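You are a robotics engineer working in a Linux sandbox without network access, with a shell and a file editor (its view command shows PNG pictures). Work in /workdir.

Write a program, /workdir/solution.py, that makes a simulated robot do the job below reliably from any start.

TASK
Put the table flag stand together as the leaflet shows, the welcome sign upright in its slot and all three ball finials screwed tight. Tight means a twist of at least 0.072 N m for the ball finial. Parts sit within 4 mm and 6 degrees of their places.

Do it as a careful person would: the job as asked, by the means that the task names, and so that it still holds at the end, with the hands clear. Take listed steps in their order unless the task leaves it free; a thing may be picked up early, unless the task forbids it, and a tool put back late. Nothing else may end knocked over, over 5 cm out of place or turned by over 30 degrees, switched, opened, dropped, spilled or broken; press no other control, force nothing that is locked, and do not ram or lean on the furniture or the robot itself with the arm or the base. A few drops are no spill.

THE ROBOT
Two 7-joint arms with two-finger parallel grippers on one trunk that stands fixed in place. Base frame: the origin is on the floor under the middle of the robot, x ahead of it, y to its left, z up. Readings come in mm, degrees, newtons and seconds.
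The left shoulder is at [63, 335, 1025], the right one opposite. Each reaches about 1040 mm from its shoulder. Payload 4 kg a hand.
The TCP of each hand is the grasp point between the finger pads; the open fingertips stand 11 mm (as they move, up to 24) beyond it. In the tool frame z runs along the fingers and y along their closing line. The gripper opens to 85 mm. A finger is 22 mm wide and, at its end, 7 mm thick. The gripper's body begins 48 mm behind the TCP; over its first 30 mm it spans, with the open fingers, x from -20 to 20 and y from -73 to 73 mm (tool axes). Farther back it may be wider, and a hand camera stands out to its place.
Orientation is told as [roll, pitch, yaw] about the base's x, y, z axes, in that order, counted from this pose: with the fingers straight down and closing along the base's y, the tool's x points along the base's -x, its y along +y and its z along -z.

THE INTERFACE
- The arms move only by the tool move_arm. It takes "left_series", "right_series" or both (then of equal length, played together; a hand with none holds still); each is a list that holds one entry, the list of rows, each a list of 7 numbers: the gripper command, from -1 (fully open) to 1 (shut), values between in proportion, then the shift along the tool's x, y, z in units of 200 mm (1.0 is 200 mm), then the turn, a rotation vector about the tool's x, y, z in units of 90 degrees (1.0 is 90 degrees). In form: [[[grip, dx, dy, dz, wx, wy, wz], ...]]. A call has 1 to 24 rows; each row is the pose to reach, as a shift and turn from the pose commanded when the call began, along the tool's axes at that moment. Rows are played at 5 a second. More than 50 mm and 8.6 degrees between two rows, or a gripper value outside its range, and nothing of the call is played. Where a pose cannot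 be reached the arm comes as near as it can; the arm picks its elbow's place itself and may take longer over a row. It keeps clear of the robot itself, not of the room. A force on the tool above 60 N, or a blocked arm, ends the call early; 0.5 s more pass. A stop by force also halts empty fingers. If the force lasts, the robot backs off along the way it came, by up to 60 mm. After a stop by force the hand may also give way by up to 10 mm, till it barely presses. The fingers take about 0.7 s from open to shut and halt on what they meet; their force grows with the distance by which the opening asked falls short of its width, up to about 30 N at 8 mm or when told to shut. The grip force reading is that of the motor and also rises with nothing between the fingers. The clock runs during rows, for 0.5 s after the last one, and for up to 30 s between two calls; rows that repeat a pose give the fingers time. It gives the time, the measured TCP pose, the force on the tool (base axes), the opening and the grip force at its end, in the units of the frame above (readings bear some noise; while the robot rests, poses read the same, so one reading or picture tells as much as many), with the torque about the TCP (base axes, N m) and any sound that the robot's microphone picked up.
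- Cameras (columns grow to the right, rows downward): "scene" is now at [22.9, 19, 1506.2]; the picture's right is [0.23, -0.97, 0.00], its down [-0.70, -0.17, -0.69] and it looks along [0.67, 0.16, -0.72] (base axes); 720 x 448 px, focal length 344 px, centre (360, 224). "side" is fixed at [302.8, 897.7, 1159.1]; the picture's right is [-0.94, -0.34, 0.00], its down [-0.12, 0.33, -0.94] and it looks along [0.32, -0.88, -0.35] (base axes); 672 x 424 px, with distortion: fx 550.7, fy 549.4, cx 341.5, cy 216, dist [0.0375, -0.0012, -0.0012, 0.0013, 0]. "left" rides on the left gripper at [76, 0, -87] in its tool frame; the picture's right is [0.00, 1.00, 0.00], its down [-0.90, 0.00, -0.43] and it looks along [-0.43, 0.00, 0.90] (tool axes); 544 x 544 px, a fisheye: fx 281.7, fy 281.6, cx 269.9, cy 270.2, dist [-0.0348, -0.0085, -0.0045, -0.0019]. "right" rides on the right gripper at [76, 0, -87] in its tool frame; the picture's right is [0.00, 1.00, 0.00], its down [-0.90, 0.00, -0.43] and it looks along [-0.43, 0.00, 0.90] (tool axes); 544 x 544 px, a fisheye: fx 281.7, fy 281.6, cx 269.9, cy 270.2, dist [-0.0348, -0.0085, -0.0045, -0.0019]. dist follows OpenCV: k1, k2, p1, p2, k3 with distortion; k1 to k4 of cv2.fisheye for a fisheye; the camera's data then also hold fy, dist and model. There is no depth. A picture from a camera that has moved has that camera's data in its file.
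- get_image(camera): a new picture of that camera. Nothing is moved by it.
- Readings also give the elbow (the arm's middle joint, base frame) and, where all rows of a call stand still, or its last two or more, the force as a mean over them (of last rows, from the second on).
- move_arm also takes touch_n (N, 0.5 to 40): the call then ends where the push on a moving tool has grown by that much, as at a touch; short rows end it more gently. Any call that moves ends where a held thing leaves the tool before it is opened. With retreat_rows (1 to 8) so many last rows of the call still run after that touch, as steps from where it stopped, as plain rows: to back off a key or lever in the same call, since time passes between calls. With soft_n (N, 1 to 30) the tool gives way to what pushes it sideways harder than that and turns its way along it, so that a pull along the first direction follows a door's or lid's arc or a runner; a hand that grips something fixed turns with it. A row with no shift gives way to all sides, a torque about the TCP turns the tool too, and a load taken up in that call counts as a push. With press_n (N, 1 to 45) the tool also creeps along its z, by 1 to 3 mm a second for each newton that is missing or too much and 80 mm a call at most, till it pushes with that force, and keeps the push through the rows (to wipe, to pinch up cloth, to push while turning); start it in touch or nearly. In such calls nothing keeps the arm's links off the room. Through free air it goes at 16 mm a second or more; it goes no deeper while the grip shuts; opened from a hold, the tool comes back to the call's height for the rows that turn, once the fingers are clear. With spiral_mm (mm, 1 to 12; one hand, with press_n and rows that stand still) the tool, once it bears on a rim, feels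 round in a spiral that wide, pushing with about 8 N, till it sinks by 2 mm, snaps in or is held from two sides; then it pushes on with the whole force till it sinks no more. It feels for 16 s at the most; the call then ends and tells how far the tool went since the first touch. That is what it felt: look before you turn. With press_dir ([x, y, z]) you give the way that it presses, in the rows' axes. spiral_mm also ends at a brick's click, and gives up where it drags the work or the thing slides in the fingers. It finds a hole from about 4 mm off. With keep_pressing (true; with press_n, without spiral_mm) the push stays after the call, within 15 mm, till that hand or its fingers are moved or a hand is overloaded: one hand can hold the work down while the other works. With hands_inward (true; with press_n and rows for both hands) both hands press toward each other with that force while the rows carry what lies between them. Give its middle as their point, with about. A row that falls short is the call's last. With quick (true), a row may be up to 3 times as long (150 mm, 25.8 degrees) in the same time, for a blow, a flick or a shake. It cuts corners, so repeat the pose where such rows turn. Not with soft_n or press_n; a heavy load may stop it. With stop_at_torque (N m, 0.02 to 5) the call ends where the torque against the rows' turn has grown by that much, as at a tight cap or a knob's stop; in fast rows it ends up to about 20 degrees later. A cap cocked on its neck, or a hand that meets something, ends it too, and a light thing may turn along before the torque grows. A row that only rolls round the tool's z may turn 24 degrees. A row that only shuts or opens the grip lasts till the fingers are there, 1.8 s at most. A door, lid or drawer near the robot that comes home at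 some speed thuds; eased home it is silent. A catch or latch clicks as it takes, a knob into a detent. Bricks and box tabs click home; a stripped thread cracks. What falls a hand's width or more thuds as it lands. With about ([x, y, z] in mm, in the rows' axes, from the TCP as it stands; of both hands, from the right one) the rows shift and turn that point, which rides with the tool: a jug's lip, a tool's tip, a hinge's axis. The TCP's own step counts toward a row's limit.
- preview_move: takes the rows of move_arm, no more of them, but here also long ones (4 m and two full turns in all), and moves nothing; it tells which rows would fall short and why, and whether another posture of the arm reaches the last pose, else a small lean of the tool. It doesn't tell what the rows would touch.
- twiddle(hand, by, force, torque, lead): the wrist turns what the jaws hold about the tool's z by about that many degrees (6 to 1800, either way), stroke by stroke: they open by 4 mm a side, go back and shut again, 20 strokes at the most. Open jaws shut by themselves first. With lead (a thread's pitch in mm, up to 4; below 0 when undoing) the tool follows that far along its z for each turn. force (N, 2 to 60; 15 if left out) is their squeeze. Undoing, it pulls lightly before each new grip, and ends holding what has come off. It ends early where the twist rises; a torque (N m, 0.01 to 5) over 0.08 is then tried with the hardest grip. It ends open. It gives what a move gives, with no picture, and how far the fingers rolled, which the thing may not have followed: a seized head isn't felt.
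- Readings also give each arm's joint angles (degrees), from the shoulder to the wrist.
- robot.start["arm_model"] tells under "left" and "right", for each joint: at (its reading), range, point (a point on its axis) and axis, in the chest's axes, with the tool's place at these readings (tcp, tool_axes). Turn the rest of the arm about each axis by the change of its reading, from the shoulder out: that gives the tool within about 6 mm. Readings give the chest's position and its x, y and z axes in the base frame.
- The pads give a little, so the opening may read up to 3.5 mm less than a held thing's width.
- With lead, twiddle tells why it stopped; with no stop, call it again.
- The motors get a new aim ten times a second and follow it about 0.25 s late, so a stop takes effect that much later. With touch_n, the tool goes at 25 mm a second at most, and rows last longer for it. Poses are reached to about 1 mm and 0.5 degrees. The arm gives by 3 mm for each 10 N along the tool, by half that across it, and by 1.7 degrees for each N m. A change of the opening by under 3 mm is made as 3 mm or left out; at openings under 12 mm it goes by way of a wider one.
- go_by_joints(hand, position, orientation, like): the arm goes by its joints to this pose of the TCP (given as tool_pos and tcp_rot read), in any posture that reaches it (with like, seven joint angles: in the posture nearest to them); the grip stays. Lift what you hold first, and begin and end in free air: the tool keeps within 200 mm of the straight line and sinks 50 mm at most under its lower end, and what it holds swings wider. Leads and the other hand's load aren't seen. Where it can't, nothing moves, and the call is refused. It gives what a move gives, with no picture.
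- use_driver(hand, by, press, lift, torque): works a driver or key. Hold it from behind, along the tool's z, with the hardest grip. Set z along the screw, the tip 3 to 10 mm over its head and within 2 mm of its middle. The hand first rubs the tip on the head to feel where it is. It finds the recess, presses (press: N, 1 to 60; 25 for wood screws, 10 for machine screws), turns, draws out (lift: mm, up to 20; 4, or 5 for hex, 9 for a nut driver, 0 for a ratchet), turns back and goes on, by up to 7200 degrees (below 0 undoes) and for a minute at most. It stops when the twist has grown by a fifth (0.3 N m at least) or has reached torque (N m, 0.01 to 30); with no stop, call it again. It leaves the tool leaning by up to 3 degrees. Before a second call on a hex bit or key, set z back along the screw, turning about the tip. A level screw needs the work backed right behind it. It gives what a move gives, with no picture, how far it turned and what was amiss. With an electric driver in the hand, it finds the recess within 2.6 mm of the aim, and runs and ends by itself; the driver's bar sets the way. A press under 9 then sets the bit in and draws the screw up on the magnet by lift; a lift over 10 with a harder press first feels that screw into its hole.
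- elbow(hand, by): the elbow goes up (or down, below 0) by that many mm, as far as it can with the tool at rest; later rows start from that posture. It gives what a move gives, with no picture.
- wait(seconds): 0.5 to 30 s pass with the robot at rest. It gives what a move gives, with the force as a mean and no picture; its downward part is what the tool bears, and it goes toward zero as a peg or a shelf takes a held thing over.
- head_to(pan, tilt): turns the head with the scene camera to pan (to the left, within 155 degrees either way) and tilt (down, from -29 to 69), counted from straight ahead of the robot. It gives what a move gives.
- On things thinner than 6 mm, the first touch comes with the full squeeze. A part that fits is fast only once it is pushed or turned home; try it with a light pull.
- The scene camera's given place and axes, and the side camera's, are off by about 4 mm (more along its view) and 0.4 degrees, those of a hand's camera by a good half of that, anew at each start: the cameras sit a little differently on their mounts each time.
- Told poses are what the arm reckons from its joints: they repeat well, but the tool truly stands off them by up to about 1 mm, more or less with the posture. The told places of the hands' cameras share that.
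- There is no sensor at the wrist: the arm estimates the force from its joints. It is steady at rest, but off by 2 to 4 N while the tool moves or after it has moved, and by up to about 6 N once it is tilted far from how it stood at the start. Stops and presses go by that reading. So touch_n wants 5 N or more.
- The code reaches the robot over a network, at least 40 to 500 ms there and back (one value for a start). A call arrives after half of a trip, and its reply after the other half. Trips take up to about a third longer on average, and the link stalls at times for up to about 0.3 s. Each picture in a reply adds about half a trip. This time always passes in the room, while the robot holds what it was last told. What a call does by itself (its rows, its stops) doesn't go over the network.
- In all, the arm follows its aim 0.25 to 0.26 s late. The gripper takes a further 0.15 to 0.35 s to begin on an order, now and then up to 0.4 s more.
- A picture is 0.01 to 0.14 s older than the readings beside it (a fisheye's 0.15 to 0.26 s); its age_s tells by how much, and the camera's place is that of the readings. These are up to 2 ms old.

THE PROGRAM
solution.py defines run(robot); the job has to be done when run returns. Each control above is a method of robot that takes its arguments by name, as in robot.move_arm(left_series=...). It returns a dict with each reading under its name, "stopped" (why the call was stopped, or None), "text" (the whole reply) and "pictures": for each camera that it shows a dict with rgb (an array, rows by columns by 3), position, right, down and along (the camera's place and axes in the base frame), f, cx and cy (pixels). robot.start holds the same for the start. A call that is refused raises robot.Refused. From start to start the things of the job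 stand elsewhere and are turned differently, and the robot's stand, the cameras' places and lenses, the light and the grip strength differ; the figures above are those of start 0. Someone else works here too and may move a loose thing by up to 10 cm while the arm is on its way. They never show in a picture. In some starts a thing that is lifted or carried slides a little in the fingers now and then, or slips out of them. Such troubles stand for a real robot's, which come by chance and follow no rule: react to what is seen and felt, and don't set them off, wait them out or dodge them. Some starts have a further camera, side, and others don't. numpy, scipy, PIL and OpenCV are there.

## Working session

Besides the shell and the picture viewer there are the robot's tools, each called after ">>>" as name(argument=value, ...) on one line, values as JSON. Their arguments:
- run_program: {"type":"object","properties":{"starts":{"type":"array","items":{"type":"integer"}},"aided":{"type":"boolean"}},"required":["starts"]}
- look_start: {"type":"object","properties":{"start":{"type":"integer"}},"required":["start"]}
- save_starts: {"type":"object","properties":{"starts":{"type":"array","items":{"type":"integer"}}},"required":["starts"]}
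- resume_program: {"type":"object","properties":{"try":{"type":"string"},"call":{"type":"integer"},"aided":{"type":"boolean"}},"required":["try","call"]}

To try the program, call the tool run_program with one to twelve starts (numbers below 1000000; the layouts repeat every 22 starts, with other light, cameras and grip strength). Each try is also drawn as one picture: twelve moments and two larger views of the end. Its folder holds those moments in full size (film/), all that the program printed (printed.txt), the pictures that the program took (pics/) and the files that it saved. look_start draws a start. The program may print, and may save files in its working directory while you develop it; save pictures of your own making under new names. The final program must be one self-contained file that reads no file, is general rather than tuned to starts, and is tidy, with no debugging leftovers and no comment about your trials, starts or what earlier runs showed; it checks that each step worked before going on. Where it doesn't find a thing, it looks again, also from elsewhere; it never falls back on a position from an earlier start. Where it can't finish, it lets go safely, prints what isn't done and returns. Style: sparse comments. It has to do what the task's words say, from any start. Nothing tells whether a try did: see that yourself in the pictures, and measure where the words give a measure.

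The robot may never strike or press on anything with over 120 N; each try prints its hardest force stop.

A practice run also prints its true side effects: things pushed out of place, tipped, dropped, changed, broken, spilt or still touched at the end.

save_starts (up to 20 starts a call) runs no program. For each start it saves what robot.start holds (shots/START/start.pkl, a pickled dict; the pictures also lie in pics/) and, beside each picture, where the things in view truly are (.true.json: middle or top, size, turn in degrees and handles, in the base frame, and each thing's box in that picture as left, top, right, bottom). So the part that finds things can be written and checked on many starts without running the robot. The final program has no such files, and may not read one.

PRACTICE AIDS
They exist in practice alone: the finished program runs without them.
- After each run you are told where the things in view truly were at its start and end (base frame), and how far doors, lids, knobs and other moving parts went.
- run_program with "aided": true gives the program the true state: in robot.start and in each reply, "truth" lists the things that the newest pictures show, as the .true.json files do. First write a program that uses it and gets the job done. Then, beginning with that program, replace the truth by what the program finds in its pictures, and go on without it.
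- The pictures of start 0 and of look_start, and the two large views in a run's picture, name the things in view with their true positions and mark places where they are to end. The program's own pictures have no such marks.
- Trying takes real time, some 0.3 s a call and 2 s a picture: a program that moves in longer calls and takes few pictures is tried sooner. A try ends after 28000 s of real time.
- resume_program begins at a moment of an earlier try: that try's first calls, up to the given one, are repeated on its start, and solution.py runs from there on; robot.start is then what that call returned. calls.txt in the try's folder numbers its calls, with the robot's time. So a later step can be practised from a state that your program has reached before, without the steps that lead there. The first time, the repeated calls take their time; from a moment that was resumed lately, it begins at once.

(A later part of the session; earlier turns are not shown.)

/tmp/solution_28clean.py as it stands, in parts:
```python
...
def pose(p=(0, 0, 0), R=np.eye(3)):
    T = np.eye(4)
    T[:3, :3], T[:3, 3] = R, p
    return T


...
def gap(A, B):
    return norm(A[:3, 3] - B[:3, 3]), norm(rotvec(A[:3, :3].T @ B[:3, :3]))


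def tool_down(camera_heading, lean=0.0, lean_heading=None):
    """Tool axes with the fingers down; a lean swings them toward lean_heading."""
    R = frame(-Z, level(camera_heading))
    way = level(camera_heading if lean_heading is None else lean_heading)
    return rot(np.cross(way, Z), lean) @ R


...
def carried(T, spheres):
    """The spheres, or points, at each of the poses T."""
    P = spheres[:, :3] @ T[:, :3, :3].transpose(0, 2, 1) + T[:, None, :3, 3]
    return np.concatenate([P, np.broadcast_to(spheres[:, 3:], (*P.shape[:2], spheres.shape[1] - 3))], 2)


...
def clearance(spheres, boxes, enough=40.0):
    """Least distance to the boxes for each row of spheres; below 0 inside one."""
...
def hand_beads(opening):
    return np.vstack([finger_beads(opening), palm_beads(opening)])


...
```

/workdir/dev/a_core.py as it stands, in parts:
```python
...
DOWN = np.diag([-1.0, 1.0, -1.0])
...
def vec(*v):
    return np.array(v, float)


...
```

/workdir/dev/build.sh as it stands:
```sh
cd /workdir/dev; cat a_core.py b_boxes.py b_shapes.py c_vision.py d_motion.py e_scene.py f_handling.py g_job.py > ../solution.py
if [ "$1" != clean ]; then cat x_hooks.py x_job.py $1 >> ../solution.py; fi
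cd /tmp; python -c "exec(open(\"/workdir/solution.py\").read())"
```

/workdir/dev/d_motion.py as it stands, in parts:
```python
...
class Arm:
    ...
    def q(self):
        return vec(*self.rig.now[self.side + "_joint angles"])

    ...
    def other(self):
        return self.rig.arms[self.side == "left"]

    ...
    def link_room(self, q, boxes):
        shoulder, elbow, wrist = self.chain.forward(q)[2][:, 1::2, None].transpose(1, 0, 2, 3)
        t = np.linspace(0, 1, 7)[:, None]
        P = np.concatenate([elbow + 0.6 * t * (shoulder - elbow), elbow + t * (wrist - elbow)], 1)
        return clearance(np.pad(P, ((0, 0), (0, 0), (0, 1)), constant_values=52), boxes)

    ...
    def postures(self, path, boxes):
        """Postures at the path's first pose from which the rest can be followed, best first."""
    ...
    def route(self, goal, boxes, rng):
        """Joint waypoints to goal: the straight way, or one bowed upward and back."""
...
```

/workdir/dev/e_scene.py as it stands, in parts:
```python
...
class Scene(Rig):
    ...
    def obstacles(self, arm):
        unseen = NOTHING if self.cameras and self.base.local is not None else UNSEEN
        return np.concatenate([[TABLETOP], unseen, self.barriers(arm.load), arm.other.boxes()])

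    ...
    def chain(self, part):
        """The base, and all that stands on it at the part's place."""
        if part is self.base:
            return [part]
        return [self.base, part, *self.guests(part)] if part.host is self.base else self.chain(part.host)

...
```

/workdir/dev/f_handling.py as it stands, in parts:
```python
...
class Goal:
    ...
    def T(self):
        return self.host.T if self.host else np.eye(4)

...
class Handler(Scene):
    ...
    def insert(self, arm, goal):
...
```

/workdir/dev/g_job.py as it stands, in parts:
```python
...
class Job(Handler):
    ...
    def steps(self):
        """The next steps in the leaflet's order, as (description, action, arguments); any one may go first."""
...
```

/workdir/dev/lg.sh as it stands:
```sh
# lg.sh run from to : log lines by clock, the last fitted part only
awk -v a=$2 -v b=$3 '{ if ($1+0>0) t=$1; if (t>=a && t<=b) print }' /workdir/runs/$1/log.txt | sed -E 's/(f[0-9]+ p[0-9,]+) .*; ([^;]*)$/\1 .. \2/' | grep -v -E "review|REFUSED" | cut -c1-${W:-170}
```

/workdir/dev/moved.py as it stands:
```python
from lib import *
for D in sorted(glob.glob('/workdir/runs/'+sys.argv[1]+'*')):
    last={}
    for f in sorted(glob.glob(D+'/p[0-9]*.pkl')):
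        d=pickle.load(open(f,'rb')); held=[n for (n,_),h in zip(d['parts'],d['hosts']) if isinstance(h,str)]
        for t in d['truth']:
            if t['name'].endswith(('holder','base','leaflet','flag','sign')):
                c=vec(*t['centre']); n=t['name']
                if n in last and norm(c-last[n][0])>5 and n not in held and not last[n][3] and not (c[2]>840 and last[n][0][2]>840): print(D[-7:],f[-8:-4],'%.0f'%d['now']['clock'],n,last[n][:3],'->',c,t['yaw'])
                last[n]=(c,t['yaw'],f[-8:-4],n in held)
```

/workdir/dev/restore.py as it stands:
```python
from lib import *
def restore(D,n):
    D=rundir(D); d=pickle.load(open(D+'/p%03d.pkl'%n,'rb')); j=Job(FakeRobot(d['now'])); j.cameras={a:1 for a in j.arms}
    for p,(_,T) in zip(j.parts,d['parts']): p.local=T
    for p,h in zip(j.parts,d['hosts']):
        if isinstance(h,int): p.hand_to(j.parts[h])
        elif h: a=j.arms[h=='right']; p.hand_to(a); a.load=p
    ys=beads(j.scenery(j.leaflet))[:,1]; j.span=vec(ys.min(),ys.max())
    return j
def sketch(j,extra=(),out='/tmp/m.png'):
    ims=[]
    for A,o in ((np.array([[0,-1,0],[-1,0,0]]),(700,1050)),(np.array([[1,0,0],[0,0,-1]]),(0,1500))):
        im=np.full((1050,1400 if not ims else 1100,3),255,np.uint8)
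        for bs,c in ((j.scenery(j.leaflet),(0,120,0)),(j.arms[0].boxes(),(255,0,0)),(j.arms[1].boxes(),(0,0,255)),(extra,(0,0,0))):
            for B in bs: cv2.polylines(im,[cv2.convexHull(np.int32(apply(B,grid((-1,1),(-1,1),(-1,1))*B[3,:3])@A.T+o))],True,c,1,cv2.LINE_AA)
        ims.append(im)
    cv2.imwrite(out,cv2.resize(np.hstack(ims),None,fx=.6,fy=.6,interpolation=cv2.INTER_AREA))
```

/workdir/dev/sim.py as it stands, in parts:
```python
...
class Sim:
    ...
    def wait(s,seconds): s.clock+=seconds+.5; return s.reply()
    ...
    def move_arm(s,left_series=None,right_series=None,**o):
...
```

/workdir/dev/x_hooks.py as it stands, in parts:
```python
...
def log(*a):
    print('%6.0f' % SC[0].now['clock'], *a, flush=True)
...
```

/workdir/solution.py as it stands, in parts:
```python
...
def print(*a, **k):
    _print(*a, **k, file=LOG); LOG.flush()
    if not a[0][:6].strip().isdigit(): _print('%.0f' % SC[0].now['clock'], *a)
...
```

```bash
cd /workdir/dev; export OMP_NUM_THREADS=1; python moved.py 040; echo; W=230 sh lg.sh 040_start113 90 400; echo; W=230 sh lg.sh 040_start109 1640 1760
```

```text
tart106 p086 751 white flag (array([894., -76., 746.]), -54.0, 'p085') -> [904. -86. 744.] -53.0
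tart108 p021 221 white flag (array([628., 170., 767.]), 71.0, 'p020') -> [598. 178. 744.] 64.0
tart109 p027 305 white flag (array([ 628., -153.,  761.]), 104.0, 'p026') -> [ 676. -206.  744.] -22.0
tart113 p020 178 flag stand base (array([737.,  83., 755.]), -96.0, 'p019') -> [785.  76. 755.] -97.0
tart113 p028 268 flag stand base (array([785.,  76., 755.]), -97.0, 'p027') -> [774.  77. 755.] -98.0
tart113 p036 340 flag stand base (array([774.,  77., 755.]), -98.0, 'p035') -> [762.  78. 755.] -99.0
tart115 p028 317 sign holder (array([635., 118., 748.]), -88.0, 'p027') -> [641. 118. 748.] -88.0

   112 examine base True p14 [736.5  83.5 754.9] err [-0.5  0.5 -0.1] yaw -96/-96 tilt 0/0
   112 STEP ['bring the pink flag forward'] cpu 9
   112 STEP ['bring the red flag forward'] cpu 11
   112 STEP ['bring the white flag forward'] cpu 12
   112 STEP ['bring the ball finial forward'] cpu 13
   112 STEP ['bring the ball finial forward'] cpu 14
   112 STEP ['bring the ball finial forward'] cpu 15
   112 STEP ['put the sign in its slot'] cpu 17
   138 examine welcome sign True p16 [611.  131.3 767. ] err [-1.   0.3  1. ] yaw -98/-98 tilt 2/0
   138 pick welcome sign left w4 slew 0 lean 15 [612.4 135.8 796.4]
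   157  close_in left open 4.1 off [-0.6 -0.3 -0.4] F [1.2, 0.7, 1.3] | f1 p17 welcom 31/49 d[ 1.9  0.2 -0. ] err [0.9 0.5 1. ] yaw -98/-98 tilt 1/0
   160  fit_load f2 p18 welcom 41/48 d[-0.3  0.2 -0.2] err [1.3 0.6 0.6] yaw -99/-98 tilt 2/1
   163  carry True lean 15
   181  fit_load f3 p19,20,21 .. welcom 25/51 91/120 96/119 d[ 0.2 -0.3 -2.5] err [ 1.4  0.2 -1.6] yaw -96/-96 tilt 2/0
   182  carry False lean 15
   185  fit_load f4 p22,23 .. welcom 48/67 91/119 d[ 0.2 -0.1  0.7] err [ 2.1  0.3 -0.9] yaw -96/-95 tilt 1/2
Could not put the sign in its slot: the base isn't where it was
   240 examine base True p27 [784.8  76.3 754.9] err [-0.2  0.3 -0.1] yaw -97/-97 tilt 0/0
   240 STEP ['draw the base nearer'] cpu 22
   240 draw_base [784.8  76.3 754.9]
   240 shove base 14 options
Could not draw the base nearer: the right arm fell short
Could not draw the base nearer: the right arm fell short
   262 survey 
   298  survey []
   319 examine base True p35 [774.4  76.7 755.2] err [ 0.4 -0.3  0.2] yaw -98/-98 tilt 0/0
   319 STEP ['draw the base nearer'] cpu 30
   319 draw_base [774.4  76.7 755.2]
   319 shove base 14 options
Could not draw the base nearer: the right arm fell short
Could not draw the base nearer: the right arm fell short
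   348 examine base True p37 [763.   78.8 754.6] err [ 1.   0.8 -0.4] yaw -99/-99 tilt 0/0
   348 STEP ['draw the base nearer'] cpu 32
   348 draw_base [763.   78.8 754.6]
   348 shove base 28 options
Could not draw the base nearer: the right arm fell short
Could not draw the base nearer: the right arm fell short
   378  carry True lean 10
Not done: the welcome sign isn't mounted; the tall mast isn't mounted; the short mast isn't mounted; the short mast isn't mounted; the pink flag isn't mounted; the red flag isn't mounted; the white flag isn't mounted; the ball fin
cpu 33 pictures 37

  1672 examine red flag True p160 [ 605.5 -183.1  751.6] err [-0.5 -1.1 -1.4] yaw 64/64 tilt 93/93
  1672 pick red flag right w55 slew 0 lean 36 [ 598.9 -198.4  765.1]
  1700  close_in right open 54.7 off [-0.4 -0.1 -0. ] F [0.6, -0.3, 2.1] | f47 p161 red fl 109/145 d[0.6 1.1 0. ] err [ 0.1 -0.  -1.4] yaw 63/64 tilt 93/93
  1703  fit_load f48 p162 red fl 124/155 d[-0.2  0.   0.2] err [ 0.5  0.2 -0.5] yaw 64/64 tilt 93/93
  1718  carry True lean 90
  1727  fit_load f49 p163,164 .. red fl 129/155 123/151 d[-0.5 -0.7  0.4] err [ 0.7 -0.7  0.2] yaw 41/41 tilt 0/0
  1736  fit_load f50 p165,166 .. red fl 122/155 60/97 d[ 0.1  0.1 -0.3] err [ 0.4 -0.6 -0.5] yaw 41/42 tilt 0/0
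  1736  offset [0.3 0.3 0.7]
  1744  offset [0.2 0.3 0.8]
  1744  confirm f51 p167,168 .. red fl 115/146 101/137 d[ 0.1  0.2 -0.3] err [ 0.8 -1.5 -0. ] yaw 41/42 tilt 1/1
  1744 STEP ['put a finial on'] cpu 110
Could not put a finial on: the right arm finds no way back
Could not put a finial on: the right arm finds no way back
Could not put a finial on: the right arm finds no way back
  1758 survey 
Could not put a finial on: the right arm finds no way back
Could not put a finial on: the right arm finds no way back
Could not put a finial on: the right arm finds no way back
Could not put a finial on: the right arm finds no way back
Could not draw the hands back: the right arm finds no way back
Not done: the ball finial isn't mounted; the ball finial isn't mounted; the ball finial isn't mounted; a finial isn't tight; a finial isn't tight; a finial isn't tight
cpu 233 pictures 168
```

```bash
cd /workdir/dev; W=230 sh lg.sh 040_start114 1230 1500; echo; W=200 sh lg.sh 040_start115 600 700; echo;  W=200 sh lg.sh 040_start109 860 960; echo; W=200 sh lg.sh 040_start112 260 380
```

```text
  1232  inspect f76 p148,149 .. ball f 27/34 27/49 d[ 0.  -0.  -0.8] err [-0.5  0.8 -0.8] tilt 0/0
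  1236 STEP ['put a finial on'] cpu 78
  1260 examine ball finial True p151 [630.2 259.6 748.1] err [ 0.2 -0.4 -0.9] yaw -175/-86 tilt 98/88
  1260 pick ball finial left w18 slew 0 lean 8 [634.4 261.3 767. ]
  1279  close_in left open 17.6 off [ 1.3  0.2 -0.1] F [-1.5, 1.4, 0.3] | f77 p152 ball f 18/38 d[1.3 0.1 0. ] err [ 1.5 -0.4 -0.9] yaw -175/-86 tilt 98/88
  1282  fit_load f78 p153 ball f 23/38 d[ 0.5 -0.1 -0.5] err [ 2.2 -0.4 -1.5] tilt 92/88
  1303  carry True lean 105
  1324  fit_load f79 p154,155,156 .. ball f 14/38 11/25 7/15 d[1.5 0.  0.4] err [ 1.4 -0.3  2.1] tilt 6/10
  1325  carry False lean 98
  1328  fit_load f80 p157,158 .. ball f 21/41 3/5 d[-1.2  0.4 -1. ] err [ 0.7 -0.2  1.1] tilt 8/3
  1329  carry False lean 104
  1332  fit_load f81 p159,160 .. ball f 19/38 4/10 d[-0.4 -0.  -0.4] err [-0.2 -0.1  0.4] tilt 3/10
  1336  fit_load f82 p161,162 .. ball f 13/29 4/12 d[-0.5 -0.1 -0.1] err [-0.6 -0.7  0.5] tilt 1/12
  1336  offset [0.9 0.4 1. ]
  1338   ! move_arm {'heard': 'thud'} 
  1343  offset [ 0.2 -0.5  0.1]
  1343 presence ball finial 0.05 [163, 164]
Could not put a finial on: the ball finial isn't seen in its place
  1376 examine base True p166 [741.   77.9 754.6] err [ 2.  -0.1 -0.4] yaw -94/-94 tilt 0/0
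  1376  inspect f84 p165,166 .. welcom 1/31 22/33 d[0.  0.4 0.3] err [2.4 0.2 0.3] yaw 86/86 tilt 2/0
  1376 presence welcome sign 0.48 [165, 166]
  1376  inspect f85 p165,166 .. ball f 2/43 2/31 d[-0.5  0.6  0.1] err [ 7.  88.8 39.5] tilt 0/0
  1376 presence ball finial 0.08 [165, 166]
  1406  inspect f86 p167,168 .. ball f 3/40 4/43 d[ 1.  -0.2 -0.1] err [ 8.1 88.7 39.5] tilt 0/0
  1406 presence ball finial 0.11 [167, 168]
  1406 lose ball finial
  1406  inspect f87 p165,166 .. pink f 76/112 50/77 d[-1.3  0.1  0. ] err [ 0.8 -1.   0.3] yaw -49/-49 tilt 0/1
  1406  inspect f88 p165,166 .. ball f 20/29 23/36 d[-0.1  0.2 -0.1] err [ 0.1  0.6 -0.2] tilt 0/0
  1406 STEP ['put a finial on'] cpu 91
  1430 examine ball finial True p170 [629.1  -5.5 748.8] err [-0.9  0.5 -0.2] yaw -7/-6 tilt 88/88
  1430 pick ball finial right w18 slew 0 lean 28 [616.5  -4.9 767.8]
Could not put a finial on: the fingers closed to 0 mm
  1452 survey 

   616  fit_load f16 p53,54,55 .. short  63/92 92/136 28/43 d[1.  0.5 0.1] err [ 2.9  0.4 -0.2] tilt 0/0
   624  fit_load f17 p56,57 .. short  63/77 13/20 d[ 6.8  4.2 -3. ] err [ 9.2  4.6 -2.6] tilt 2/1
   624  offset [ 5.8 -2.9  2.1]
   630  carry False lean 48
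   633  fit_load f18 p58,59 .. short  72/111 10/17 d[ 0.3 -0.3  0.1] err [10.2  2.8 -2.4] tilt 1/3
   638   ! move_arm stopped in row 5 (right hand): touch 
   641   ! move_arm stopped in row 4 (right hand): touch 
   655   ! move_arm stopped in row 3 (right hand): it sank and bears again, or is held from two sides [[2.7, 0.0, -12.6]]
   659  fit_load f19 p60,61 .. short  70/90 7/11 d[0.2 0.7 0.6] err [11.1  3.9 -1.5] tilt 1/7
   659  offset [4.2 7.  1. ]
   662   ! move_arm stopped in row 3 (right hand): touch 
Could not set a mast: the right arm fell short
   698 examine base True p63 [714.6 101.  755. ] err [1.6 0.  0. ] yaw -90/-90 tilt 0/0
   698  inspect f20 p62,63 .. welcom 24/32 31/42 d[-0.6  0.5 -0. ] err [ 0.4 -0.6 -0. ] yaw 90/-90 tilt 0/0
   698  inspect f21 p62,63 .. short  10/30 52/65 d[-1.1 -0.3 -0.1] err [ 0.9 -0.2 -0.7] tilt 1/0
   698 STEP ['set a mast', 'set a mast'] cpu 43

   870  close_in right open 11.5 off [-0.2 -0.1  0.7] F [0.0, 0.7, 1.2] | f12 p82 short  79/110 d[-0.1  0.1 -0. ] err [ 0.5  0.1 -1.6] yaw 77/-1 tilt 0/0
   873  fit_load f13 p83 short  55/90 d[ 0.3  0.2 -0. ] err [ 1.3  0.8 -1.6] tilt 1/1
   882  carry True lean 45
   889  fit_load f14 p84,85 .. short  71/110 35/62 d[-0.9 -0.6  0.6] err [ 0.  -0.3 -0.6] tilt 0/0
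   893   ! move_arm stopped in row 4 (right hand): touch 
   896   ! move_arm stopped in row 4 (right hand): touch 
   915   ! move_arm {'the right tool went since the first touch': [-2.3, -1.6, -0.6]} [[-2.3, -1.6, -0.6]]
   918  fit_load f15 p86,87 .. short  41/57 12/29 d[-0.8  0.1 -0.1] err [-1.1 -0.8 -1.6] tilt 0/0
   918  offset [ 1.7 -0.6  0.1]
Could not set a mast: the right arm fell short
   944 examine base True p89 [731.  83. 755.] err [-2.  0. -0.] yaw 86/86 tilt 0/0
   944  inspect f16 p88,89 .. welcom 28/36 4/25 d[-0.4 -0.5  0.4] err [-1.7 -1.4  0.4] yaw -94/-94 tilt 0/0
   944  inspect f17 p88,89 .. short  32/55 66/105 d[-0.6 -0.2  0.4] err [-2.4 -0.2 -0.1] tilt 0/0
   944 STEP ['set a mast', 'set a mast'] cpu 71
   958 examine short mast True p91 [639.6 291.8 814.8] err [-1.4 -0.2 -1.2] yaw 160/-1 tilt 0/0
   958 pick short mast right w12 slew 0 lean 45 [636.2 282.4 814.2]

   266  offset [ 0.4 -0.6  0.4]
   266  confirm f7 p30,31 .. welcom 43/55 36/49 d[ 0.2 -0.7 -1.4] err [ 0.6  0.7 -1.4] yaw -82/-82 tilt 0/0
   266 STEP ['set a mast', 'set a mast', 'set a mast'] cpu 24
   290 examine short mast True p33 [551.6 340.5 815. ] err [ 0.6  1.5 -1. ] yaw -50/0 tilt 0/0
   290 pick short mast right w12 slew 0 lean 45 [541.8 338.7 814.5]
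Could not set a mast: the right arm finds no way there
   315 examine base True p35 [741.2  91.3 753.2] err [-0.8 -1.7 -1.8] yaw -82/-82 tilt 0/0
   315  inspect f8 p34,35 .. welcom 23/34 31/44 d[-0.2 -0.3 -1.8] err [-0.4 -1.2 -1.8] yaw -82/-82 tilt 0/0
   315 STEP ['set a mast', 'set a mast', 'set a mast'] cpu 32
   327 examine short mast True p37 [550.3 337.4 816.6] err [-0.7 -1.6  0.6] yaw -38/0 tilt 1/0
   327 pick short mast right w12 slew 0 lean 46 [551.5 327.5 815.8]
   348  close_in right open 12.0 off [-0.4  0.1  0.2] F [0.5, -0.5, 2.4] | f9 p38 short  87/120 d[ 0. -0. -0.] err [-0.7 -1.6  0.5] yaw -38/0 tilt 1/0
   351  fit_load f10 p39 short  72/107 d[-1.3  5.6 -1.5] err [-1.3  3.8 -0.4] tilt 2/0
   369  carry True lean 45
```

```bash
cd /workdir; sed -n 108,132p runs/040_start113/calls.txt | tr '\n' ';'; grep -h -A3 "draw_base \[" runs/0[23]*/log.txt | cut -c1-140 | head -50; cd dev; cat >> x_hooks.py <<'EOF'
_play = Arm.play
def play(arm, steps, **o):
    A = arm.T
    try: return _play(arm, steps, **o)
    except Trouble as t:
        if 'short' in str(t): log('SHORT', A[:3, 3], '->', steps[-1][0][:3, 3], 'at', arm.T[:3, 3], np.array(gap(arm.T, steps[-1][0])), arm.q, 'other', arm.other.T[:3, 3], arm.other.q, '\n', arm.rig.now['text'][:900])
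        raise
Arm.play = play
EOF
```

```text
108 229.2 s go_by_joints;109 230.2 s go_by_joints;110 231.3 s wait;111 231.5 s get_image;112 233.6 s go_by_joints;113 234.9 s go_by_joints;114 236.9 s go_by_joints;115 238.9 s go_by_joints;116 240.0 s wait;117 240.2 s get_image;118 243.4 s move_arm;119 245.6 s go_by_joints;120 249.4 s go_by_joints;121 251.5 s go_by_joints;122 253.2 s go_by_joints;123 256.2 s move_arm;124 258.9 s move_arm;125 261.9 s move_arm;126 267.1 s go_by_joints;127 268.3 s wait;128 268.4 s get_image;129 271.3 s go_by_joints;130 272.5 s wait;131 272.6 s get_image;132 276.7 s go_by_joints;   215 draw_base [769.5 119.4 754.8]
Could not draw the base nearer: the left arm fell short
   234 review 
   262 examine base True p25 [750.8 119.6 755.2] err [ 0.8 -0.4  0.2] yaw -91/-91 tilt 0/0
```

View /workdir/runs/040_start113/film.png

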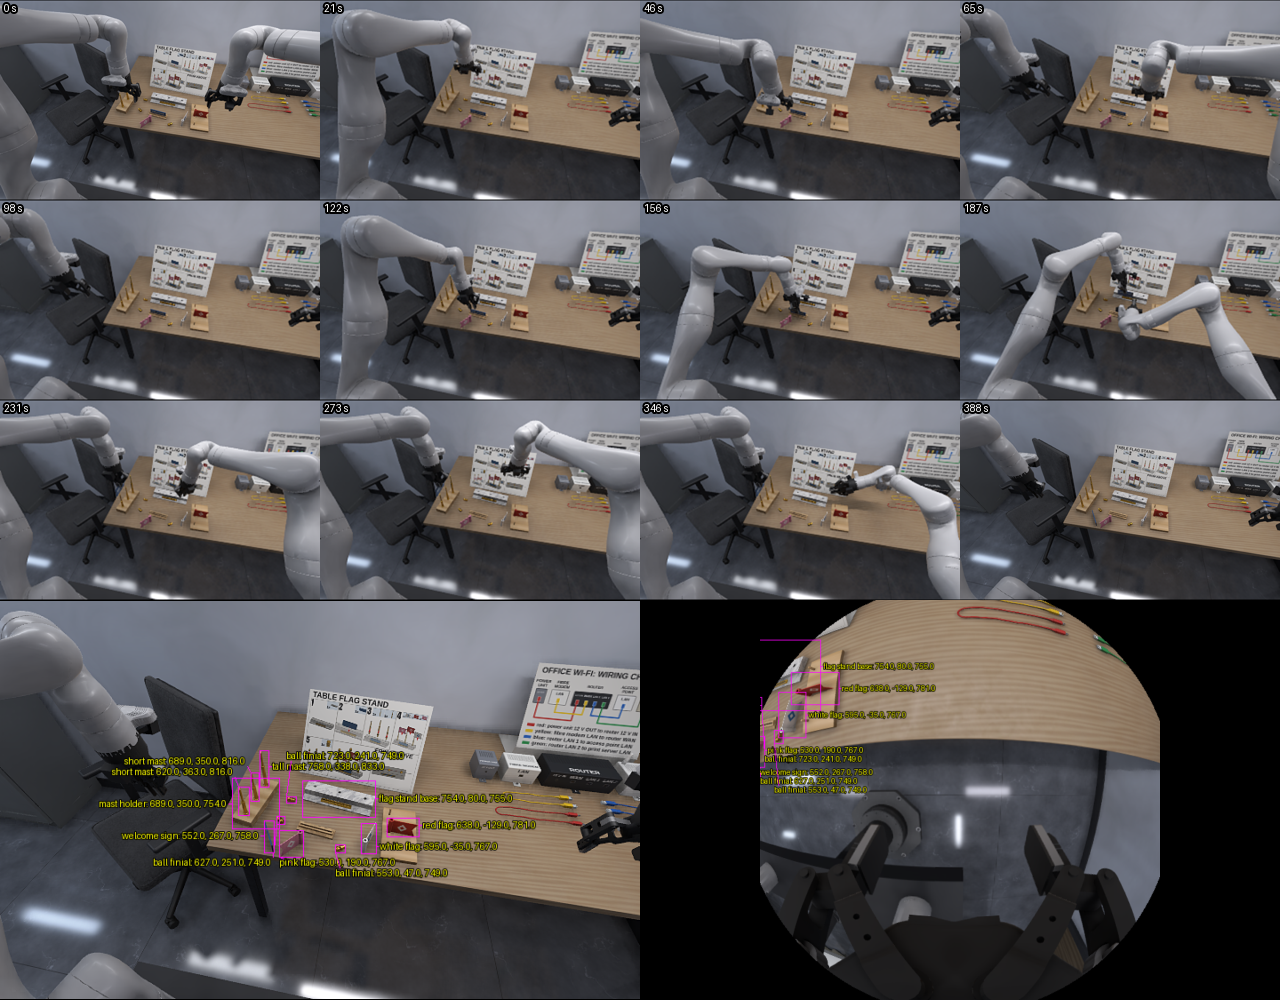

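```bash
cd /workdir/dev; echo "LIMIT = 270" > /tmp/x_lim.py; sh build.sh /tmp/x_lim.py
```

```text
(no output)
```

>>> run_program(starts=[113], aided=true)

```text
start 113: the program ran to its end; ended at 306 s after 132 calls; force stops 0; side effects: none; picture: runs/041_start113/film.png
truly, at the start (base frame, mm): flag stand base middle [737.0, 83.0, 755.0], turned -96.0 degrees; short mast middle [620.0, 363.0, 816.0], turned -10.0 degrees; pink flag middle [530.0, 190.0, 767.0], turned 142.0 degrees; tall mast middle [758.0, 338.0, 833.0], turned -10.0 degrees; red flag middle [638.0, -129.0, 781.0], turned -95.0 degrees; short mast middle [689.0, 350.0, 816.0], turned -10.0 degrees; white flag middle [595.0, -35.0, 767.0], turned -20.0 degrees; welcome sign middle [612.0, 131.0, 766.0], turned -98.0 degrees; ball finial middle [627.0, 251.0, 749.0], turned 50.0 degrees; ball finial middle [723.0, 241.0, 749.0], turned -98.0 degrees; ball finial middle [553.0, 47.0, 749.0], turned -53.0 degrees; flag holder middle [641.0, -127.0, 761.0], turned -90.0 degrees; sign holder middle [612.0, 131.0, 748.0], turned -98.0 degrees; mast holder middle [689.0, 350.0, 754.0], turned -100.0 degrees
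truly, at the end (base frame, mm): flag stand base middle [737.0, 83.0, 755.0], turned -96.0 degrees; short mast middle [620.0, 363.0, 816.0], turned -10.0 degrees; pink flag middle [530.0, 190.0, 767.0], turned 142.0 degrees; tall mast middle [758.0, 338.0, 833.0], turned -10.0 degrees; red flag middle [638.0, -129.0, 781.0], turned -95.0 degrees; short mast middle [689.0, 350.0, 816.0], turned -10.0 degrees; white flag middle [595.0, -35.0, 767.0], turned -20.0 degrees; welcome sign middle [681.0, 107.0, 742.0], turned -95.0 degrees; ball finial middle [627.0, 251.0, 749.0], turned 50.0 degrees; ball finial middle [723.0, 241.0, 749.0], turned -98.0 degrees; ball finial middle [553.0, 47.0, 749.0], turned -53.0 degrees; sign holder middle [611.0, 131.0, 748.0], turned -99.0 degrees; flag holder middle [641.0, -127.0, 761.0], turned -90.0 degrees; leaflet middle [947.0, 26.0, 873.0], turned -96.0 degrees; mast holder middle [689.0, 350.0, 754.0], turned -100.0 degrees
183 Could not put the sign in its slot: stopped (left hand): the held thing left the tool; the commanded pose is now the measured one
306 stopped early
306 cpu 31 pictures 34
```

```bash
cd /workdir; grep -A22 SHORT runs/041_start113/log.txt | cut -c1-600 | head -60
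```

```text
(no output)
```

```bash
cd /workdir/dev; cat a_core.py b_boxes.py b_shapes.py c_vision.py d_motion.py > ../solution.py; cat >> ../solution.py <<'EOF'

def run(robot):
    print(robot.start['text'][:1200])
    import pickle
    st = dict(robot.start)
    R = Rotation.from_euler("xyz", st["right_tcp_rot"], degrees=True).as_matrix() @ DOWN
    d = R.T @ vec(-39, 5, 0)
    r = robot.move_arm(right_series=[[[-1.0, *(float(v) for v in d * k / 10 / 200), 0, 0, 0] for k in range(1, 11)]], touch_n=25)
    print(r['text'][:1500])
    print(robot.wait(seconds=2)['text'][:800])
EOF
```

```text
(no output)
```

>>> resume_program(try="040_start113", call=123, aided=true)

```text
start 113: the program ran to its end; ended at 262 s after 2 calls; force stops 0; side effects: flags base is still touched; flags sign is still touched; picture: runs/042_start113/film.png
truly, at the start (base frame, mm): flag stand base middle [737.0, 83.0, 755.0], turned -96.0 degrees; short mast middle [620.0, 363.0, 816.0], turned -10.0 degrees; pink flag middle [530.0, 190.0, 767.0], turned 142.0 degrees; tall mast middle [758.0, 338.0, 833.0], turned -10.0 degrees; red flag middle [638.0, -129.0, 781.0], turned -95.0 degrees; short mast middle [689.0, 350.0, 816.0], turned -10.0 degrees; white flag middle [595.0, -35.0, 767.0], turned -20.0 degrees; welcome sign middle [612.0, 131.0, 766.0], turned -98.0 degrees; ball finial middle [627.0, 251.0, 749.0], turned 50.0 degrees; ball finial middle [723.0, 241.0, 749.0], turned -98.0 degrees; ball finial middle [553.0, 47.0, 749.0], turned -53.0 degrees; flag holder middle [641.0, -127.0, 761.0], turned -90.0 degrees; sign holder middle [612.0, 131.0, 748.0], turned -98.0 degrees; mast holder middle [689.0, 350.0, 754.0], turned -100.0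 degrees
truly, at the end (base frame, mm): flag stand base middle [774.0, 77.0, 755.0], turned -98.0 degrees; short mast middle [620.0, 363.0, 816.0], turned -10.0 degrees; pink flag middle [530.0, 190.0, 767.0], turned 142.0 degrees; tall mast middle [758.0, 338.0, 833.0], turned -10.0 degrees; red flag middle [638.0, -129.0, 781.0], turned -95.0 degrees; short mast middle [689.0, 350.0, 816.0], turned -10.0 degrees; white flag middle [595.0, -35.0, 767.0], turned -20.0 degrees; welcome sign middle [562.0, 317.0, 990.0], turned 0.0 degrees; ball finial middle [627.0, 251.0, 749.0], turned 50.0 degrees; ball finial middle [723.0, 241.0, 749.0], turned -98.0 degrees; ball finial middle [553.0, 47.0, 749.0], turned -53.0 degrees; leaflet middle [947.0, 26.0, 873.0], turned -96.0 degrees; sign holder middle [611.0, 131.0, 748.0], turned -98.0 degrees; flag holder middle [641.0, -127.0, 761.0], turned -90.0 degrees; mast holder middle [689.0, 350.0, 754.0], turned -100.0 degrees
clock: 256.2
left_tool_pos: [559.8, 316.9, 1019.6]
left_tcp_rot: [0.2, 10.0, -179.9]
left_wrist_force: [2.0, 0.1, -0.8]
left_torque: [-0.03, 0.17, 0.15]
left_opening: 4.1
left_finger_force: 27.8
left_joint angles: [-40.4, 42.0, -79.3, 85.7, -132.5, -78.2, 140.3]
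left_elbow: [263.9, 518.0, 1342.0]
right_tool_pos: [835.0, 69.9, 776.4]
right_tcp_rot: [0.5, 42.0, 172.9]
right_wrist_force: [-0.8, 0.0, -0.4]
right_torque: [-0.22, -0.03, 0.13]
right_opening: 85.2
right_finger_force: 0.0
right_joint angles: [28.0, 85.1, -52.3, 27.4, 94.4, 59.8, -72.5]
right_elbow: [433.0, -140.1, 1066.1]
right joints allow a turn about the tool's z of: [100.0, -240.0]
chest position: [-0.1, 0.1, 1024.7]
chest axes: [[1.0, 0.0, 0.0], [0.0, 1.0, 0.0], [0.0, 0.0, 1.0]]
head pan, tilt: [10.3, 46.4]
clock: 258.9
left_tool_pos: [559.8, 316.8, 1019.6]
left_tcp_rot: [0.2, 10.0, -179.9]
left_wrist_force: [2.1, 0.2, -0.8]
left_torque: [-0.04, 0.18, 0.14]
left_opening: 4.1
left_finger_force: 28.1
left_joint angles: [-40.4, 42.0, -79.3, 85.7, -132.5, -78.2, 140.3]
left_elbow: [263.9, 517.9, 1341.0]
right_tool_pos: [800.9, 72.9, 785.3]
right_tcp_rot: [0.0, 42.8, 172.3]
right_wrist_force: [4.6, -1.5, 5.9]
right_torque: [0.14, 0.15, 0.09]
right_opening: 85.2
right_finger_force: 0.1
right_joint angles: [25.9, 80.1, -49.4, 41.6, 96.7, 60.8, -84.2]
right_elbow: [436.0, -155.8, 1102.0]
right joints allow a turn about the tool's z of: [90.0, -260.0]
chest position: [-0.2, 0.1, 1024.7]
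chest axes: [[1.0, 0.0, 0.0001], [0.0, 1.0, 0.0], [-0.0001, 0.0, 1.0]]
head pan, tilt: [10.3, 46.4]
clock: 261.5
left_tool_pos: [559.8, 316.8, 1019.6]
left_tcp_rot: [0.2, 10.0, -179.9]
left_wrist_force: [2.0, 0.2, -0.8]
left_mean force: [2.03, 0.13, -0.76]
left_torque: [-0.04, 0.17, 0.15]
left_opening: 4.1
left_finger_force: 27.9
left_joint angles: [-40.4, 42.0, -79.3, 85.7, -132.5, -78.2, 140.3]
left_elbow: [263.9, 517.9, 1341.0]
right_tool_pos: [800.8, 72.9, 785.3]
right_tcp_rot: [0.0, 42.8, 172.3]
right_wrist_force: [4.4, -1.5, 5.6]
right_mean force: [4.46, -1.62, 5.75]
right_torque: [0.13, 0.13, 0.08]
right_opening: 85.2
right_finger_force: 0.1
right_joint angles: [25.9, 80.1, -49.4, 41.6, 96.6, 60.8, -84.1]
right_elbow: [436.0, -155.8, 1102.0]
chest position: [-0.2, 0.1, 1024.7]
chest axes: [[1.0, 0.0, 0.0001], [0.0, 1.0, 0.0], [-0.0001, 0.0, 1.0]]
head pan, tilt: [10.3, 46.4]
```

```bash
cd /workdir/dev; export OMP_NUM_THREADS=1; cat tstuck.py | head -30; cat > /tmp/a.py <<'EOF'
import sys; sys.path.insert(0,'/workdir/dev')
from restore import *
j=restore('040_start109',168)
a=j.arms[1]
print(a.T[:3,3],a.T[:3,2],a.T[:3,0],a.q,a.chain.low,a.chain.high,a.opening)
print(j.arms[0].T[:3,3])
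boxes=j.obstacles(a)
for k,B in enumerate(boxes):
    c=clearance(carried(a.T[None],hand_beads(a.opening)),[B])[0]; l=a.link_room(a.q[None],[B])[0]
    if min(c,l)<30: print(k,B[:3,3],B[3,:3],c,l)
for p in j.parts:
    if p.local is not None: print(p.name,p.middle,clearance(carried(a.T[None],hand_beads(a.opening)),p.boxes)[0])
sketch(j)
EOF
python /tmp/a.py
```

```text
from restore import *
import re,collections
rng=np.random.default_rng(1); C=collections.Counter()
for D in sorted(glob.glob('/workdir/runs/035_*'))[int(sys.argv[1])::2]:
    L=open(D+'/log.txt').read(); L=L[L.index("STEP ['put a finial on']"):]
    n=int(re.search(r'examine ball finial True p(\d+)',L).group(1)); j=restore(D,n)
    homes=[f.middle for f in j.finials]; f=j.finials[0]; keep=f.T
    goal=j.stud_goal(j.mast_in(HOLES[2])); got=0; t0=time.time()
    while got<6:
        p=homes[rng.integers(3)]*(1,1,0)+(0,0,748)+rng.normal(0,(45,45,0))
        f.T=pose(p,rot(Z,rng.uniform(0,360))@rot(Y,88))
        r=clearance(beads(f.boxes)[None],j.scenery(f))[0]
        if not(-.5<r<1.5 and f.middle[0]>495): continue
        got+=1; res='none'
        if j.plan(f,goal): res='direct'
        else:
            pl=j.plan(f,Goal(None,*j.free_spots(f),15))
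            if pl: res='aside%d'%pl.grasps.width
            else:
                def shove(part,options,o,force):
                    for i in j.ranked(np.array([x[0] for x in options]),20):
                        _,arm,T,s=options[i]
                        if j.can_follow(arm,[backed(T,AWAY),T,shifted(T,s)]): return True
                j.shove=shove
                if j.nudge(f): res='nudge'
        C[res]+=1; print(D[-7:],n,f.middle,res,end=' | ',flush=True)
    print('%.0f s'%(time.time()-t0))
print(C)
[681.8 122.9 883.5] [ 0.95 -0.32 -0.01] [-0.32 -0.95  0.  ] [ 49.7  82.5 -25.3  52.8 120.   93.4 140.4] [-175. -126. -175.    2. -175. -117. -175.] [175. 126. 175. 145. 175. 117. 175.] 63.2
[ 717.7  148.1 1057. ]
1 [-45.   0. 780.] [155. 250. 780.] 40.0 10.214945722391775
12 [718.88  82.97 816.12] [ 6.    5.97 42.5 ] 24.951731129694792 40.0
13 [719.37  83.31 884.62] [ 3.4   3.38 26.  ] 28.642229811113065 40.0
14 [719.59  83.47 915.61] [2.35 2.34 5.  ] 29.764603712890878 40.0
28 [719.38  83.32 886.12] [ 7.    6.96 27.5 ] 25.97541900227328 40.0
leaflet [947.96  89.41 871.99] 40.0
base [732.49  81.55 754.77] 40.0
welcome sign [756.98  80.16 765.69] 40.0
tall mast [719.01  83.06 834.62] 24.951731129694792
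short mast [712.01  -6.82 817.18] 40.0
short mast [725.01 172.63 817.34] 40.0
pink flag [738.65  17.16 850.97] 40.0
red flag [746.05 106.44 885.81] 25.97541900227328
white flag [718.35 207.75 851.01] 40.0
ball finial [681.26 371.37 747.91] 40.0
ball finial [530.48  46.54 748.04] 40.0
ball finial [609.21  12.44 747.03] 40.0
sign holder [622.93 169.2  748.  ] 40.0
mast holder [640.82 291.94 754.  ] 40.0
flag holder [ 655.39 -113.02  759.09] 40.0
```

View /tmp/m.png

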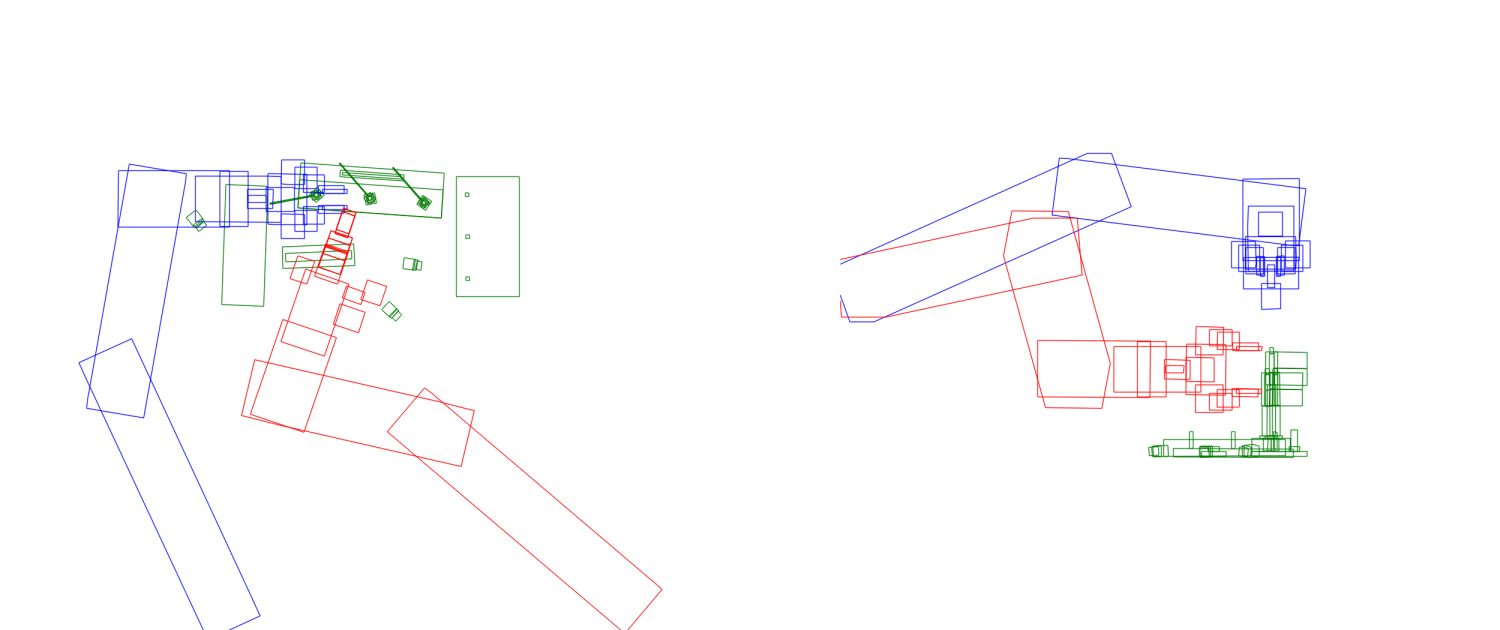

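```bash
cd /workdir/dev; export OMP_NUM_THREADS=1; grep -c REFUSED ../runs/040_start109/log.txt; grep REFUSED ../runs/040_start109/log.txt | tail -5 | cut -c1-330; tail -12 ../runs/040_start109/calls.txt; cat > /tmp/a.py <<'EOF'
import sys; sys.path.insert(0,'/workdir/dev')
from restore import *
j=restore('040_start109',168)
a=j.arms[1]; l=j.arms[0]
for park_left in (0,1):
    if park_left:
        T=pose((430,450,1050),tool_down(0,10)); q=l.postures([T],j.obstacles(l))[0]
        j.now['left_joint angles']=q; j.now['left_tool_pos']=T[:3,3]; j.now['left_tcp_rot']=Rotation.from_matrix(T[:3,:3]@DOWN).as_euler('xyz',degrees=True)
    boxes=j.obstacles(a)
    for way in (0,60,-60):
        T=pose((430,-450,1050),tool_down(way,10)); P=a.postures([T],boxes)
        rng=np.random.default_rng(len(P))
        for g in P[:4]:
            t=time.time(); w=a.route(g,boxes,rng); print(park_left,way,g,None if w is None else len(w),'%.1f'%(time.time()-t))
EOF
python /tmp/a.py
```

```text
5
  1401 REFUSED go_by_joints it found no way there; nothing moved [ 667.3  117.8 1191.6] [  6.3  30.3 -33.2  80.3 -44.3  13.7  41. ] from [ -7.3  35.5 -18.   61.2  21.1  74.9 131.9]
  1410 REFUSED go_by_joints it found no way there; nothing moved [ 768.6   57.2 1135.7] [  5.1  42.1 -48.5  74.1 -91.3 -28.4  30.6] from [  6.1  30.3 -33.4  80.1 -42.9  13.9  39.9]
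  1410 REFUSED go_by_joints it found no way there; nothing moved [ 739.1  103.9 1209.3] [  5.7  36.2 -40.8  77.2 -67.8  -7.4  35.8] from [  6.1  30.3 -33.4  80.1 -42.9  13.9  39.9]
  1414 REFUSED go_by_joints it found no way there; nothing moved [ 768.6   57.2 1135.7] [  5.1  42.1 -48.5  74.1 -91.3 -28.4  30.6] from [  5.6  36.2 -40.8  77.2 -67.5  -7.1  35.5]
  1590 REFUSED go_by_joints it found no way there; nothing moved [728.    8.1 953.1] [   3.3   54.4  -49.3   60.8 -138.6  -50.1   -4.6] from [ 10.   53.8 -41.5  69.6 -64.7  -8.6 -73. ]
798 1732.8 s move_arm
799 1734.1 s wait
800 1734.3 s get_image
801 1735.7 s wait
802 1736.0 s get_image
803 1737.8 s move_arm
804 1740.9 s move_arm
805 1742.2 s wait
806 1742.4 s get_image
807 1743.8 s wait
808 1744.0 s get_image
809 1758.2 s go_by_joints
0 0 [-20.95   5.01   0.1  101.49  -3.98  64.21  22.49] None 0.5
0 0 [-69.69  10.64 -56.96 100.16   7.22  64.37  11.37] None 0.5
0 0 [-79.92  17.02 -74.61  99.97  16.58  66.     1.88] None 0.5
0 0 [-82.41  22.84 -83.83  99.92  24.27  68.52  -6.1 ] None 0.5
0 60 [-26.06  10.73   0.07  94.69 -10.39  74.15  88.93] None 0.5
0 60 [-54.89  13.87 -36.36  93.74  -1.73  73.17  79.94] None 0.5
0 60 [-69.67  19.33 -58.93  93.33   7.23  73.47  70.79] None 0.5
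0 60 [-75.71  25.15 -72.34  93.18  15.3   74.9   62.45] None 0.5
0 -60 [-12.26   6.68   0.09  99.58   7.99  67.17 -50.33] None 0.5
0 -60 [-53.55  11.27 -49.16  98.37  17.84  69.2  -60.28] None 0.5
0 -60 [-66.43  17.64 -69.82  98.09  26.65  72.49 -69.25] None 0.5
0 -60 [-70.09  23.55 -80.46  98.02  33.59  76.32 -76.51] None 0.5
1 0 [-20.95   5.01   0.1  101.49  -3.98  64.21  22.49] None 0.5
1 0 [-69.69  10.64 -56.96 100.16   7.22  64.37  11.37] None 0.5
1 0 [-79.92  17.02 -74.61  99.97  16.58  66.     1.88] None 0.5
1 0 [-82.41  22.84 -83.83  99.92  24.27  68.52  -6.1 ] None 0.5
1 60 [-26.06  10.73   0.07  94.69 -10.39  74.15  88.93] None 0.5
1 60 [-54.89  13.87 -36.36  93.74  -1.73  73.17  79.94] None 0.5
1 60 [-69.67  19.33 -58.93  93.33   7.23  73.47  70.79] None 0.5
1 60 [-75.71  25.15 -72.34  93.18  15.3   74.9   62.45] None 0.5
1 -60 [-12.26   6.68   0.09  99.58   7.99  67.17 -50.33] None 0.5
1 -60 [-53.55  11.27 -49.16  98.37  17.84  69.2  -60.28] None 0.5
1 -60 [-66.43  17.64 -69.82  98.09  26.65  72.49 -69.25] None 0.5
1 -60 [-70.09  23.55 -80.46  98.02  33.59  76.32 -76.51] None 0.5
```

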